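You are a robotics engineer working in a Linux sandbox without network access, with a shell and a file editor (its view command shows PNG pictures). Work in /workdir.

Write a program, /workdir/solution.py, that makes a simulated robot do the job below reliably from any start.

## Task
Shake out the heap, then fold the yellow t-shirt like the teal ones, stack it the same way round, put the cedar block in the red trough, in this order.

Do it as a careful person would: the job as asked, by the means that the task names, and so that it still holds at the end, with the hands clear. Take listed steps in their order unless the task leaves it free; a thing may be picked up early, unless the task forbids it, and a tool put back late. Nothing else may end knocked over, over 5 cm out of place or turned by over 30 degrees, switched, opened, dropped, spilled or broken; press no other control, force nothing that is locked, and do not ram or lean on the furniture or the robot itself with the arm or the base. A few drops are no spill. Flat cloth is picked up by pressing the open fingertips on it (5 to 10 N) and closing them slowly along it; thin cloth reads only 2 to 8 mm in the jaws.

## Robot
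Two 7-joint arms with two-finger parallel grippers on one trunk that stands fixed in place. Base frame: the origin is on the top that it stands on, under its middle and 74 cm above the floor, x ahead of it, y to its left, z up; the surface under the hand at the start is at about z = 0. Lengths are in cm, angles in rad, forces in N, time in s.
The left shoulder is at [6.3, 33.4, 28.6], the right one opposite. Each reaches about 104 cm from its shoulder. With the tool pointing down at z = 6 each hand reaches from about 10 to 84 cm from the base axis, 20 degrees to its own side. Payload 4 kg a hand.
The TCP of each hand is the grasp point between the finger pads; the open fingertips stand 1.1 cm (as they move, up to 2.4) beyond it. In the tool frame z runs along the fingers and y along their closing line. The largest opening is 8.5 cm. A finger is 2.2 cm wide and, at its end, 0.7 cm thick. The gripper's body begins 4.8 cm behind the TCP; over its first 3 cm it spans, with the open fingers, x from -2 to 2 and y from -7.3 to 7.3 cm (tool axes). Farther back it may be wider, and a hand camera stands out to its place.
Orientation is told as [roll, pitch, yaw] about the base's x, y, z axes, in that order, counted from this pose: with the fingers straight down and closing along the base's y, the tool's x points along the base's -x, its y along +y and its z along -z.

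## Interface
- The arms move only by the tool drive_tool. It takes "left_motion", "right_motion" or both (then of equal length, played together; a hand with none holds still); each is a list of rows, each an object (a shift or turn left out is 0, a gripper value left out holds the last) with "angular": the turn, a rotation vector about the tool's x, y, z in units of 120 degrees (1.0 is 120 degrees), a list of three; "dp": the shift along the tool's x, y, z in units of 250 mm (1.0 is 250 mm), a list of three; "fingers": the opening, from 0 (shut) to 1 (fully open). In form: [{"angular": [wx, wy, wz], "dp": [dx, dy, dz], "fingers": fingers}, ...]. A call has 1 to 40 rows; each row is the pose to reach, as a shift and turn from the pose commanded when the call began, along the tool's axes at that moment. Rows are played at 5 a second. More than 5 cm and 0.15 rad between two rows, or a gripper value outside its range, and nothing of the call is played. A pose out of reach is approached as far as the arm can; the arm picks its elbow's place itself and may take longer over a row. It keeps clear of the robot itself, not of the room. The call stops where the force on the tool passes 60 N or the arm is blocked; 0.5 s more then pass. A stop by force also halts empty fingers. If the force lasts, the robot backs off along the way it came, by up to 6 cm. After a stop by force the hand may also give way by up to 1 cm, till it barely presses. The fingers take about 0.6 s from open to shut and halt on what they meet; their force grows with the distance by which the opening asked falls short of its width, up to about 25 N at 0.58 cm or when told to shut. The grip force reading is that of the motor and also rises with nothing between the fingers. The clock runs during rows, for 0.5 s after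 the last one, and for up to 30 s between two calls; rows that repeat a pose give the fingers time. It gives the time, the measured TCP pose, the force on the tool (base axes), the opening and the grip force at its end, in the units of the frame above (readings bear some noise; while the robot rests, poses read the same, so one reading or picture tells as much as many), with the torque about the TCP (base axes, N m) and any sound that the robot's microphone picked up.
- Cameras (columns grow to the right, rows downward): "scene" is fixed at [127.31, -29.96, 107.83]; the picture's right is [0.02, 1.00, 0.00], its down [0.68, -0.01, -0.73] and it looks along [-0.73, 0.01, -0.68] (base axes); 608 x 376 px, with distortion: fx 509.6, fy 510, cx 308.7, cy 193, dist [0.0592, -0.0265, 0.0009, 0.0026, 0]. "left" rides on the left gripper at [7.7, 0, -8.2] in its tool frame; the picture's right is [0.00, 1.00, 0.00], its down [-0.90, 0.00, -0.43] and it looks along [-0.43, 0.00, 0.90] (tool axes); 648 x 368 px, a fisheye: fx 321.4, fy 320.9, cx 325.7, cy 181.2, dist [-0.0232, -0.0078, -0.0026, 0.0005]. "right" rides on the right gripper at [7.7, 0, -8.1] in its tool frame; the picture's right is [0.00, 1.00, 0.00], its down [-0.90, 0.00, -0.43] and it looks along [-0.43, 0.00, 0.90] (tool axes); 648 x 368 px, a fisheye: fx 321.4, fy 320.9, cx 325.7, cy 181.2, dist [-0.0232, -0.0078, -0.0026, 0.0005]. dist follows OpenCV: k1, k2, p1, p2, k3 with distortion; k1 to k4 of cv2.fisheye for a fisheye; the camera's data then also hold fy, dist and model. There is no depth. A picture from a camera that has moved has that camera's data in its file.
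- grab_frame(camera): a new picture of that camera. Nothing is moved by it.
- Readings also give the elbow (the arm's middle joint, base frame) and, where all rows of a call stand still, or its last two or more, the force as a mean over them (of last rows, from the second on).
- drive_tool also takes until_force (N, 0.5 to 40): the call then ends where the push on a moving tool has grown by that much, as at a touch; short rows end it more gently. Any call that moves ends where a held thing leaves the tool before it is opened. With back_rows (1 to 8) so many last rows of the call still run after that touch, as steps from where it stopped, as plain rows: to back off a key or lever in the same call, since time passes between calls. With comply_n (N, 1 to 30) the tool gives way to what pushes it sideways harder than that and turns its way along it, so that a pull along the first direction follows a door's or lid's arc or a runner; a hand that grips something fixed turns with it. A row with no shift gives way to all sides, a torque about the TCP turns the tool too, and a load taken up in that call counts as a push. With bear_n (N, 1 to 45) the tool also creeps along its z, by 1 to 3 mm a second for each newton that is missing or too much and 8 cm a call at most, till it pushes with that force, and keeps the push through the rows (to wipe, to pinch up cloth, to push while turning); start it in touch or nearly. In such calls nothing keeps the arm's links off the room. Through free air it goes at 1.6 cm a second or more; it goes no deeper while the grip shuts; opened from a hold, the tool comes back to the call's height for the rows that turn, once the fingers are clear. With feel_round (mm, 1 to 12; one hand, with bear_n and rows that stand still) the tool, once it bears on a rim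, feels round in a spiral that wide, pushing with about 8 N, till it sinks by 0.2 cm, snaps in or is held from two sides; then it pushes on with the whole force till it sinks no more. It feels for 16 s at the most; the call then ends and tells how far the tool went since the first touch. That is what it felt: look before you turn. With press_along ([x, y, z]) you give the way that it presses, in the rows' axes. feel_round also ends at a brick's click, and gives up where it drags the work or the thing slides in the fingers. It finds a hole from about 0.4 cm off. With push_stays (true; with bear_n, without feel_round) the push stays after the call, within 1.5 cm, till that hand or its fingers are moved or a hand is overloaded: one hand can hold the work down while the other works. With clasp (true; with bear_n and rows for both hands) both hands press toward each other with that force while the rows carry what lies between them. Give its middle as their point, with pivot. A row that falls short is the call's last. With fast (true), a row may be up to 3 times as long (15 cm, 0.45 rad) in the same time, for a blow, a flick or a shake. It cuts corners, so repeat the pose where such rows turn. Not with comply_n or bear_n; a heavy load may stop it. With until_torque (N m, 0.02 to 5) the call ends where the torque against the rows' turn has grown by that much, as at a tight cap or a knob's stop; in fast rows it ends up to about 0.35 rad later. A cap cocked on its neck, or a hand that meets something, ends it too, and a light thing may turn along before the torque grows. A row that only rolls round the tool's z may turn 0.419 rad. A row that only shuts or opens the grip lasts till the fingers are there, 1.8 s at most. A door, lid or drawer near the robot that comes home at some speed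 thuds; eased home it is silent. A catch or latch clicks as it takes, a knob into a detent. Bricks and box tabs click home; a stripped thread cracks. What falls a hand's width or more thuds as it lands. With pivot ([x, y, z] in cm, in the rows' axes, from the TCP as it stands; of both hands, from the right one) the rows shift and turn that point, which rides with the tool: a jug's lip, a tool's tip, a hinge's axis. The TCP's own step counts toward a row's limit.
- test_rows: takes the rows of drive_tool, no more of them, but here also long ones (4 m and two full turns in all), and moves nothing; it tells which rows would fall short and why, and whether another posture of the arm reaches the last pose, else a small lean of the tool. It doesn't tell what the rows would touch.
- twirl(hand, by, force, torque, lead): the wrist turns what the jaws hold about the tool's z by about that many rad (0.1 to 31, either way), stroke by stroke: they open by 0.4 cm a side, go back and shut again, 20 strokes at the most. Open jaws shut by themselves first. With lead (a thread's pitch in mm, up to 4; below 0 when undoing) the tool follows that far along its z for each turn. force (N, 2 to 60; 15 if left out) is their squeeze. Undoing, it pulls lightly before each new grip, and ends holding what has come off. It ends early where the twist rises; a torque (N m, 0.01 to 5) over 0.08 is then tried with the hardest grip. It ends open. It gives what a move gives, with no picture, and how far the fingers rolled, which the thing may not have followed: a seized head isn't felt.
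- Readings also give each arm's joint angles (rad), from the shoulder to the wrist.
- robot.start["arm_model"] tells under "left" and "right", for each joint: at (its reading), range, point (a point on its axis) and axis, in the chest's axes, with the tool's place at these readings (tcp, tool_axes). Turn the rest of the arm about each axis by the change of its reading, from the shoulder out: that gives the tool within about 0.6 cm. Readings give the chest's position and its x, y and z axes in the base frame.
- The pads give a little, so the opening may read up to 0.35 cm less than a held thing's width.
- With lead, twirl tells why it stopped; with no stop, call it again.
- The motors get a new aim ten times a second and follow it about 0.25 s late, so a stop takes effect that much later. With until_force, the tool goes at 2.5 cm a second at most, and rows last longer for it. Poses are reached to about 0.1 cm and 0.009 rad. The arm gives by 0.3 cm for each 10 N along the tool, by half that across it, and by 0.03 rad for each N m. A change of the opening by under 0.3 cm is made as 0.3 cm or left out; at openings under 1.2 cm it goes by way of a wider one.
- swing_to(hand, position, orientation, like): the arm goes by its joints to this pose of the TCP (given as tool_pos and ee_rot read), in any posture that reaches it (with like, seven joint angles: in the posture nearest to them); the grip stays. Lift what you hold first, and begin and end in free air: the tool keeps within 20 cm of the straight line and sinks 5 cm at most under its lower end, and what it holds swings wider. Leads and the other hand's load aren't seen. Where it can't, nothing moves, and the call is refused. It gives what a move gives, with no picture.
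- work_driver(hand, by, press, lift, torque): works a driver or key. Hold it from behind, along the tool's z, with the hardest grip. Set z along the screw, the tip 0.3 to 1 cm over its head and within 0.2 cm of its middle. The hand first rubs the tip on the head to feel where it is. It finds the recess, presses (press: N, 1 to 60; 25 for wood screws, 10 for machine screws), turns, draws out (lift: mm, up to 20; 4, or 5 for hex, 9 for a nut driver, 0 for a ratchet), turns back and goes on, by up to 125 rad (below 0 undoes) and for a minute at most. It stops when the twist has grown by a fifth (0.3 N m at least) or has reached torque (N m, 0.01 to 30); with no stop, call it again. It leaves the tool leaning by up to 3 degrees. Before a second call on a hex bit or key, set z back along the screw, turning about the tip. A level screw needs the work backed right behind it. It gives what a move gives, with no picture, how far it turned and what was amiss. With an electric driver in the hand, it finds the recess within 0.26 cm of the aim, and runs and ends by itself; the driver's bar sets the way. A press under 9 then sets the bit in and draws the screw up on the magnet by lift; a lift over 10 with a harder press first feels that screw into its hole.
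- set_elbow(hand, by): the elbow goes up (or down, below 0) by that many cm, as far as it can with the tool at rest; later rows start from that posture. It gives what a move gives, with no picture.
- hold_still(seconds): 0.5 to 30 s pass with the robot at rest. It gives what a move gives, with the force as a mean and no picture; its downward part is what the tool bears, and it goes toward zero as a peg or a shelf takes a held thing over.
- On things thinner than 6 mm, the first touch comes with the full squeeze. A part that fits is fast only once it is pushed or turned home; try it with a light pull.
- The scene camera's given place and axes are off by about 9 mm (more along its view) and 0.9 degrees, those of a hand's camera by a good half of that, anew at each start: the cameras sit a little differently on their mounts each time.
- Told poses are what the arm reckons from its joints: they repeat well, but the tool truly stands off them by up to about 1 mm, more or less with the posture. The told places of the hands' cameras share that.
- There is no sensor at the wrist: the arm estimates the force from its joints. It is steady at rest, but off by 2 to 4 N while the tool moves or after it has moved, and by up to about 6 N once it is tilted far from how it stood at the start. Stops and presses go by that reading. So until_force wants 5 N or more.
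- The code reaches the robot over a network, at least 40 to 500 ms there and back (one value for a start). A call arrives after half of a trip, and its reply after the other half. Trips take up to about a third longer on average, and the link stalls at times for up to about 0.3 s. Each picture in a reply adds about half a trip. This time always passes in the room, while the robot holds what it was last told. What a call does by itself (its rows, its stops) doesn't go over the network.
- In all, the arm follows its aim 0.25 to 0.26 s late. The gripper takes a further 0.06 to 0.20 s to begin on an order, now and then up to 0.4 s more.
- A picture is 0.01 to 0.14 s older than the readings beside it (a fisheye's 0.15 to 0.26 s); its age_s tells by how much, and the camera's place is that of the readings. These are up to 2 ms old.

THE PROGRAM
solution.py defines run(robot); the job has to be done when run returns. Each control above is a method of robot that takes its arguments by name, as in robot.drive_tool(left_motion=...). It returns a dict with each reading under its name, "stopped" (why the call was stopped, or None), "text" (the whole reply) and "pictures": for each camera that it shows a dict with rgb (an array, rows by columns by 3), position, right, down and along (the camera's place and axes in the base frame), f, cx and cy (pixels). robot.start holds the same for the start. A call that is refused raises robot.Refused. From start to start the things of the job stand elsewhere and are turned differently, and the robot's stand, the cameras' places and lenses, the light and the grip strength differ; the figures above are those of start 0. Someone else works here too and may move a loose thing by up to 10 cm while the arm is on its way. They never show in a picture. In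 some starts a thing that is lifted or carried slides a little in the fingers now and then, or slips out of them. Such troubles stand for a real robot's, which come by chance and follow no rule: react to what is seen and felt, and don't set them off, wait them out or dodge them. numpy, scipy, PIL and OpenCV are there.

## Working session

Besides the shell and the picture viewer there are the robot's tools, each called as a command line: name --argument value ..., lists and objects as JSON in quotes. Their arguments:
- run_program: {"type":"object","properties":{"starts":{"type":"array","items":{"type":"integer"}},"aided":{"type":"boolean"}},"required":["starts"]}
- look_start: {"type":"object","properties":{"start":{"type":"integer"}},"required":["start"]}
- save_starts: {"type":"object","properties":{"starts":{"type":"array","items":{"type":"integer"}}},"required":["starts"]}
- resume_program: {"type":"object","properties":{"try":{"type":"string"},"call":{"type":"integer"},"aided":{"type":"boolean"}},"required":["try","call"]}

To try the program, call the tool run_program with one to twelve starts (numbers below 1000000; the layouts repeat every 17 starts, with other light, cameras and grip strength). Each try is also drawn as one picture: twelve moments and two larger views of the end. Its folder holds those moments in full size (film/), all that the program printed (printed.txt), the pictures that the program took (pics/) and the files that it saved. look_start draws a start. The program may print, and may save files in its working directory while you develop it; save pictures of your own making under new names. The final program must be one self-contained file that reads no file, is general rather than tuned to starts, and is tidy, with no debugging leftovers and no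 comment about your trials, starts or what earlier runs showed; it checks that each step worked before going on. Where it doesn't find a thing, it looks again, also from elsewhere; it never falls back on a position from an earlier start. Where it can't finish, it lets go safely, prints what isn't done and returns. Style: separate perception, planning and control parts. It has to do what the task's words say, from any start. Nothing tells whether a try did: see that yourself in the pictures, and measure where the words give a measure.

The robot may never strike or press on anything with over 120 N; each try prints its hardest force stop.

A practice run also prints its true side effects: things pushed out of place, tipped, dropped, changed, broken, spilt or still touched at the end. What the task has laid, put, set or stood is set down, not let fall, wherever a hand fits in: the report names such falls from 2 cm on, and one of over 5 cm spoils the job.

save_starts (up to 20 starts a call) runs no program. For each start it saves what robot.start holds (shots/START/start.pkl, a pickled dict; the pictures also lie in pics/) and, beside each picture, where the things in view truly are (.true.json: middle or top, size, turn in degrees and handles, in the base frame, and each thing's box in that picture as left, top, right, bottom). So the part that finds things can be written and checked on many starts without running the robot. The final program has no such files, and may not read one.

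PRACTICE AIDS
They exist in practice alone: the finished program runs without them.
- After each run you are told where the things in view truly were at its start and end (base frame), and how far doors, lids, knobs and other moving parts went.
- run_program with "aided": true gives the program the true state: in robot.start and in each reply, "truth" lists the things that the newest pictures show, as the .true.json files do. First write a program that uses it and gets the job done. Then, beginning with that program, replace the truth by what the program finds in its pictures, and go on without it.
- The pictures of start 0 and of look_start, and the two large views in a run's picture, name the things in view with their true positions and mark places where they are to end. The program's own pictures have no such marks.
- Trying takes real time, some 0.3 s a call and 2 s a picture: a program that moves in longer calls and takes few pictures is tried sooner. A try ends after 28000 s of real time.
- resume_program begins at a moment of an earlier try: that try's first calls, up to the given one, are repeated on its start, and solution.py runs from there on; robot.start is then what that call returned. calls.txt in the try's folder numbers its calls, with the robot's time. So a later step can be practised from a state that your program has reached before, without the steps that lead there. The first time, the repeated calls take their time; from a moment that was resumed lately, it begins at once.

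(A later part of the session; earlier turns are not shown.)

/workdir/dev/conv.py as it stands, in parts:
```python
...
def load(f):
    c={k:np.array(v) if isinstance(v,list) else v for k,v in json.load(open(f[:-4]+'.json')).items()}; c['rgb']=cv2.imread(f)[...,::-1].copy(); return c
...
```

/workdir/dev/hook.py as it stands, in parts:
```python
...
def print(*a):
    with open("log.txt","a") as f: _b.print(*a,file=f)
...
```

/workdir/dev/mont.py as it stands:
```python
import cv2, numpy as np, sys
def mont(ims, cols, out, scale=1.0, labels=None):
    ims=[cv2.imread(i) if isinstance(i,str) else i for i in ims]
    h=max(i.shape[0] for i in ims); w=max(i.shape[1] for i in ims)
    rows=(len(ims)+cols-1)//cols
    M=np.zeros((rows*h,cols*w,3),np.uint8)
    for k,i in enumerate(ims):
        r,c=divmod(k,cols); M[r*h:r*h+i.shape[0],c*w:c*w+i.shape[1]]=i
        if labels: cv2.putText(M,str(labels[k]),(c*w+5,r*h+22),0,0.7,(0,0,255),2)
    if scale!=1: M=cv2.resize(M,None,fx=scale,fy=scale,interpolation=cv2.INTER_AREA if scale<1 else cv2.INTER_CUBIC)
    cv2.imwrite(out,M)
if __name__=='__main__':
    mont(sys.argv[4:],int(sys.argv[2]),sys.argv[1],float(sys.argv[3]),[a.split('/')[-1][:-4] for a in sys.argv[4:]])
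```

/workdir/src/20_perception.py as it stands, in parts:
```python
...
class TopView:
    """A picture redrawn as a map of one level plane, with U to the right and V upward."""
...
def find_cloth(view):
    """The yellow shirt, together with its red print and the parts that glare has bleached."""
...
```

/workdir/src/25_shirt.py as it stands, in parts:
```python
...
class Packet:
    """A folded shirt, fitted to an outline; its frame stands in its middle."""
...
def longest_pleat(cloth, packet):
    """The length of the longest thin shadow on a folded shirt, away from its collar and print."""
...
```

View /workdir/dev/m0.png

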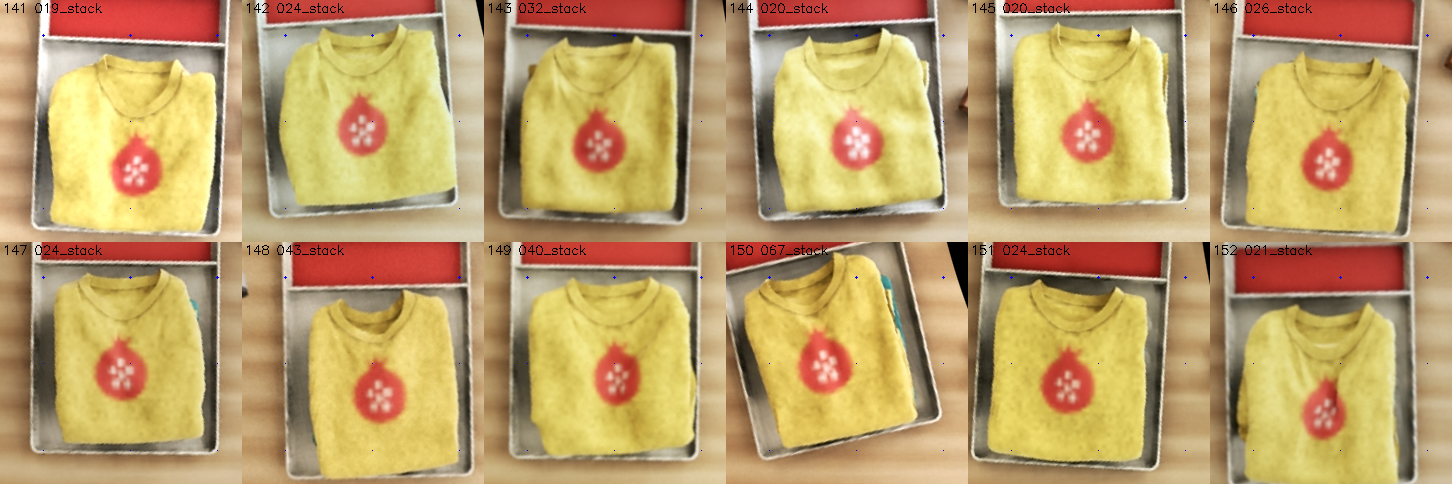

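```bash
cd /workdir; python3 - <<'P'
import sys,pickle,glob,os
for f in sorted(glob.glob('/workdir/src/[123]*.py')): exec(open(f).read())
fs=[sorted(glob.glob(d+'/*_stack.pkl'))[-1] for d in sorted(glob.glob('runs/026*'))]+['runs/026_start150/s047_right_stack.pkl','runs/026_start150/s048_right_stack.pkl']
for f in fs:
    c=find_cloth(TopView(pickle.load(open(f,'rb'))['cam'],(34,-49),26.,5.6)); print(f[14:22],round(float(longest_pleat(c,Packet(c.edge,V))),1),end='; ')
P
echo; WIN=59,-10,14,14 Z=5.6 python3 dev/o.py 4 1.8 runs/026_start150/s04[678]_right_stack.pkl runs/026_start152/s021_right_stack.pkl; OUT=dev/m1.png python3 dev/o.py 6 0.55 runs/026_start148/s02[89]*.pkl runs/026_start148/s03*.pkl; cat runs/026_start148/printed.txt; sed -n 196,232p runs/026_start148/calls.txt | cut -c1-170
```

```text
141/s019 2.0; 142/s024 1.9; 143/s032 3.5; 144/s020 1.9; 145/s020 3.3; 146/s026 1.5; 147/s024 1.9; 148/s043 0.9; 149/s040 2.6; 150/s067 4.0; 151/s024 0.0; 152/s021 2.5; 150/s047 12.8; 150/s048 13.1; 
A step failed: the shirt does not lie neatly on the pile
A step failed: the cloth is not in the fingers
196 572.8 s swing_to
197 573.0 s grab_frame
198 575.2 s drive_tool
199 577.2 s drive_tool
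200 578.5 s swing_to
201 584.4 s swing_to
202 584.5 s grab_frame
203 584.8 s grab_frame
204 589.5 s swing_to
205 589.7 s grab_frame
206 594.8 s swing_to
207 596.5 s drive_tool
208 599.7 s drive_tool
209 602.0 s drive_tool
210 606.8 s drive_tool
211 611.0 s drive_tool
212 614.9 s drive_tool
213 619.7 s drive_tool
214 622.6 s swing_to
215 623.8 s drive_tool
216 624.0 s grab_frame
217 627.2 s swing_to
218 628.9 s drive_tool
219 631.1 s drive_tool
220 634.8 s drive_tool
221 638.5 s drive_tool
222 642.4 s drive_tool
223 646.0 s drive_tool
224 649.4 s swing_to
225 650.6 s drive_tool
226 650.8 s grab_frame
227 653.2 s swing_to
228 654.9 s drive_tool
229 657.2 s drive_tool
230 660.6 s drive_tool
231 664.3 s drive_tool
232 668.2 s drive_tool
```

View /workdir/dev/m0.png

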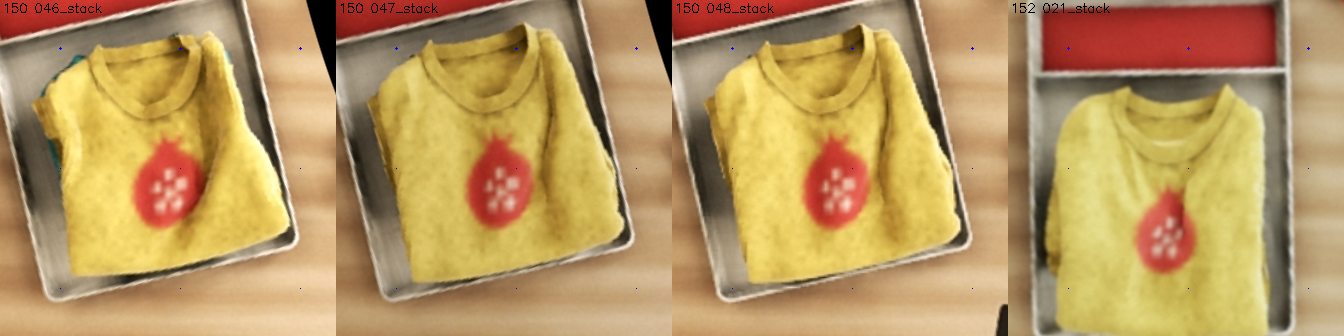

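View /workdir/dev/m1.png

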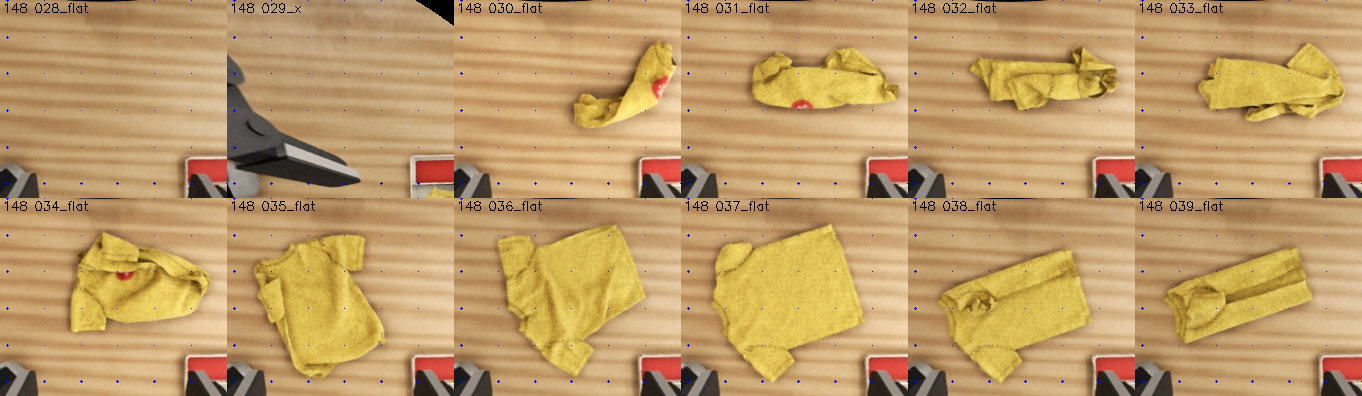

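View /workdir/runs/026_start152/film.png

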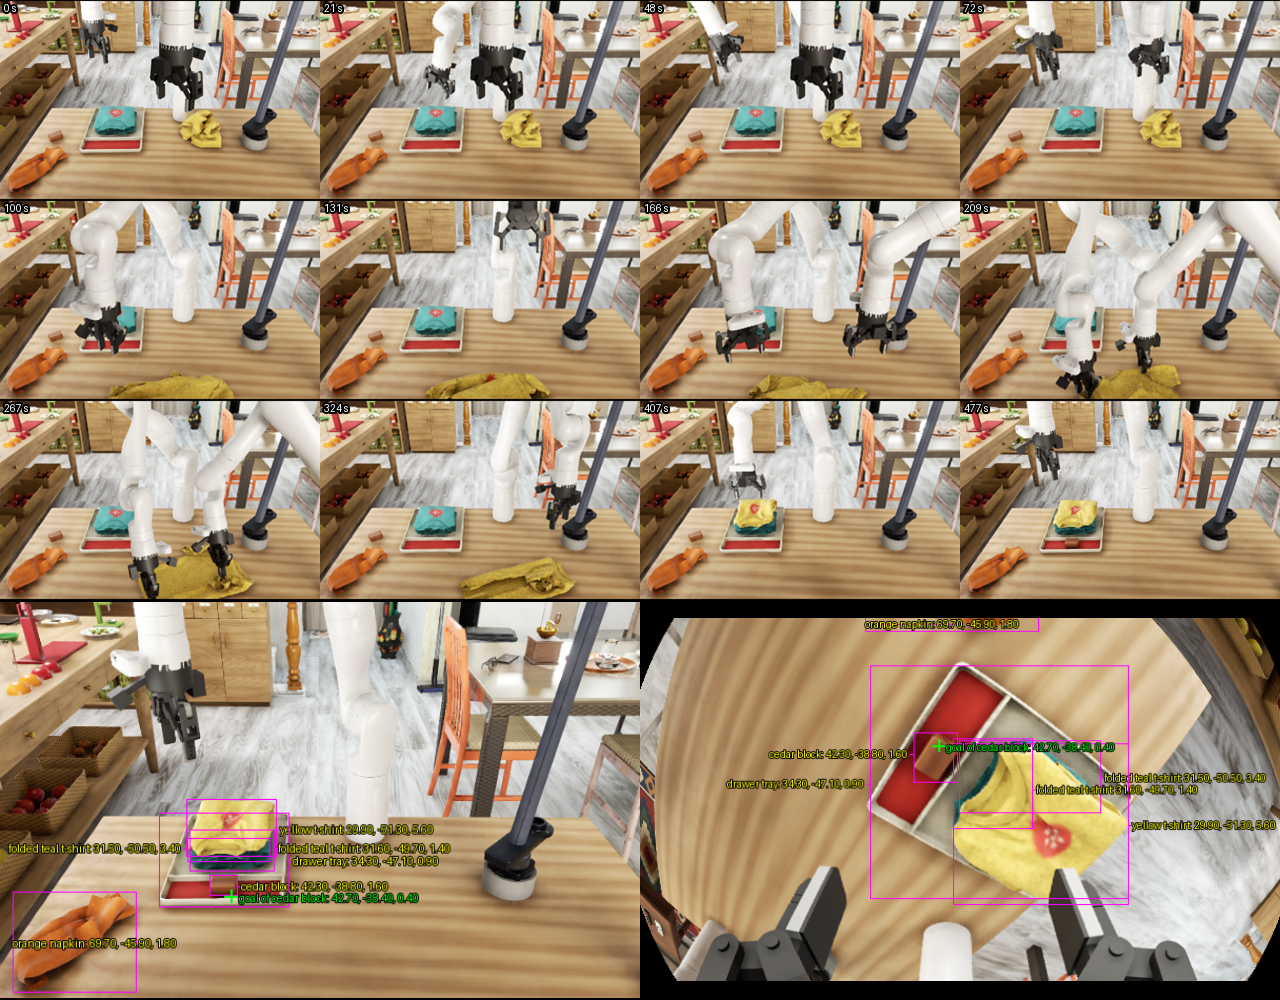

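```bash
cd /workdir; sed -n 226,312p runs/026_start148/calls.txt | awk '{d=$2-p; p=$2; printf "%s:%s(%.1f) ", $1, substr($4,1,2), d; if ($4=="grab_frame") print ""}'; echo; ls runs/026_start148/film; md5sum solution.py dev/final_v3.py; python3 -m pyflakes solution.py; grep -nE "open\(|pickle|truth|imwrite|import os|print\(" solution.py; grep -nE "#" solution.py | grep -v "====" | cut -c1-140
```

```text
226:gr(650.8) 
227:sw(2.4) 228:dr(1.7) 229:dr(2.3) 230:dr(3.4) 231:dr(3.7) 232:dr(3.9) 233:dr(2.9) 234:sw(2.7) 235:dr(1.3) 236:gr(0.1) 
237:sw(3.0) 238:sw(3.7) 239:dr(1.7) 240:dr(2.3) 241:dr(3.2) 242:dr(2.6) 243:dr(0.9) 244:dr(3.3) 245:dr(2.5) 246:sw(3.6) 247:dr(3.6) 248:dr(3.8) 249:dr(4.7) 250:dr(3.0) 251:sw(2.6) 252:dr(1.3) 253:gr(0.1) 
254:sw(4.9) 255:dr(1.7) 256:dr(2.2) 257:dr(4.9) 258:dr(3.8) 259:dr(4.0) 260:dr(2.9) 261:sw(2.7) 262:dr(1.3) 263:gr(0.1) 
264:sw(5.8) 265:sw(4.1) 266:dr(1.7) 267:dr(2.3) 268:dr(3.6) 269:dr(2.0) 270:dr(0.9) 271:dr(3.3) 272:dr(4.2) 273:dr(3.7) 274:sw(3.1) 275:sw(2.9) 276:dr(1.4) 277:gr(0.2) 
278:sw(3.1) 279:sw(4.1) 280:dr(1.8) 281:dr(2.3) 282:dr(4.0) 283:dr(2.6) 284:dr(0.8) 285:dr(3.9) 286:dr(4.5) 287:dr(3.7) 288:sw(3.8) 289:sw(5.2) 290:dr(1.7) 291:gr(0.1) 
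292:sw(3.4) 293:sw(7.0) 294:dr(1.6) 295:dr(2.3) 296:dr(3.1) 297:dr(0.9) 298:dr(2.5) 299:dr(4.3) 300:dr(2.9) 301:sw(6.3) 302:sw(2.5) 303:dr(1.7) 304:gr(0.1) 
305:sw(7.7) 306:sw(2.7) 307:dr(1.7) 308:dr(2.1) 309:dr(2.8) 310:dr(3.0) 311:sw(5.5) 312:sw(8.2) 
00_0s.png
01_33s.png
02_85s.png
03_124s.png
04_185s.png
05_259s.png
06_408s.png
07_573s.png
08_689s.png
09_808s.png
10_1002s.png
11_1096s.png
d8fcd2308ae888ab0271c7de9319d515  solution.py
d8fcd2308ae888ab0271c7de9319d515  dev/final_v3.py
435:def find_pile_print(view):
1115:                place = find_pile_print(view)
1130:            outline, mark = find_pile(view), find_pile_print(view)
1340:        print("A step failed:", failure)
1459:                print("A step failed:", failure)
1479:        print("Not done:", "; ".join(name for _, name in to_do))
17:# Geometry of the robot and of its work table
101:# The robot is mounted aslant on its table: U runs along the table, V across it.
103:FAR_EDGE = 50.0  # along V; beyond it furniture stands higher than the table
138:# Perception: top views and the yellow cloth
284:# Perception: how the shirt lies
287:# The shirt's pattern: x across from its middle, y from the hem to the collar.
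295:FLAT_AREA = 1000.0  # the least area of a shirt that lies spread out
426:# Perception: the pile, the trough, the block and the camera's mount
501:# Planning: reach, room and grips
668:# Planning: spreading, folding, stacking and the block
696:# The shirt is folded face down, lying where both hands reach all of it.
703:# Places on the pattern by which two hands can hold the shirt spread out.
775:LOOSE_FOLD = 1.1  # a fresh fold's outline is so much larger than the pressed pile's
776:PAT_SPREAD = (0.6, 0.0)  # patting makes it so much wider and longer
779:# The pinch: its opening, how much cloth it takes, and how the hands splay and tilt toward each other.
780:# The arc: its height by its radius, its last lean and height, and the stroke that follows it.
928:# Control: arms and cameras
1060:            # The slight turn keeps a row from waiting for the fingers.
1078:    # Yaw, lean and the landmark's place in the tool frame, for finding the camera's mount.
1177:# Control: carrying out the plans
1319:# The job
python3.13: No module named pyflakes
```

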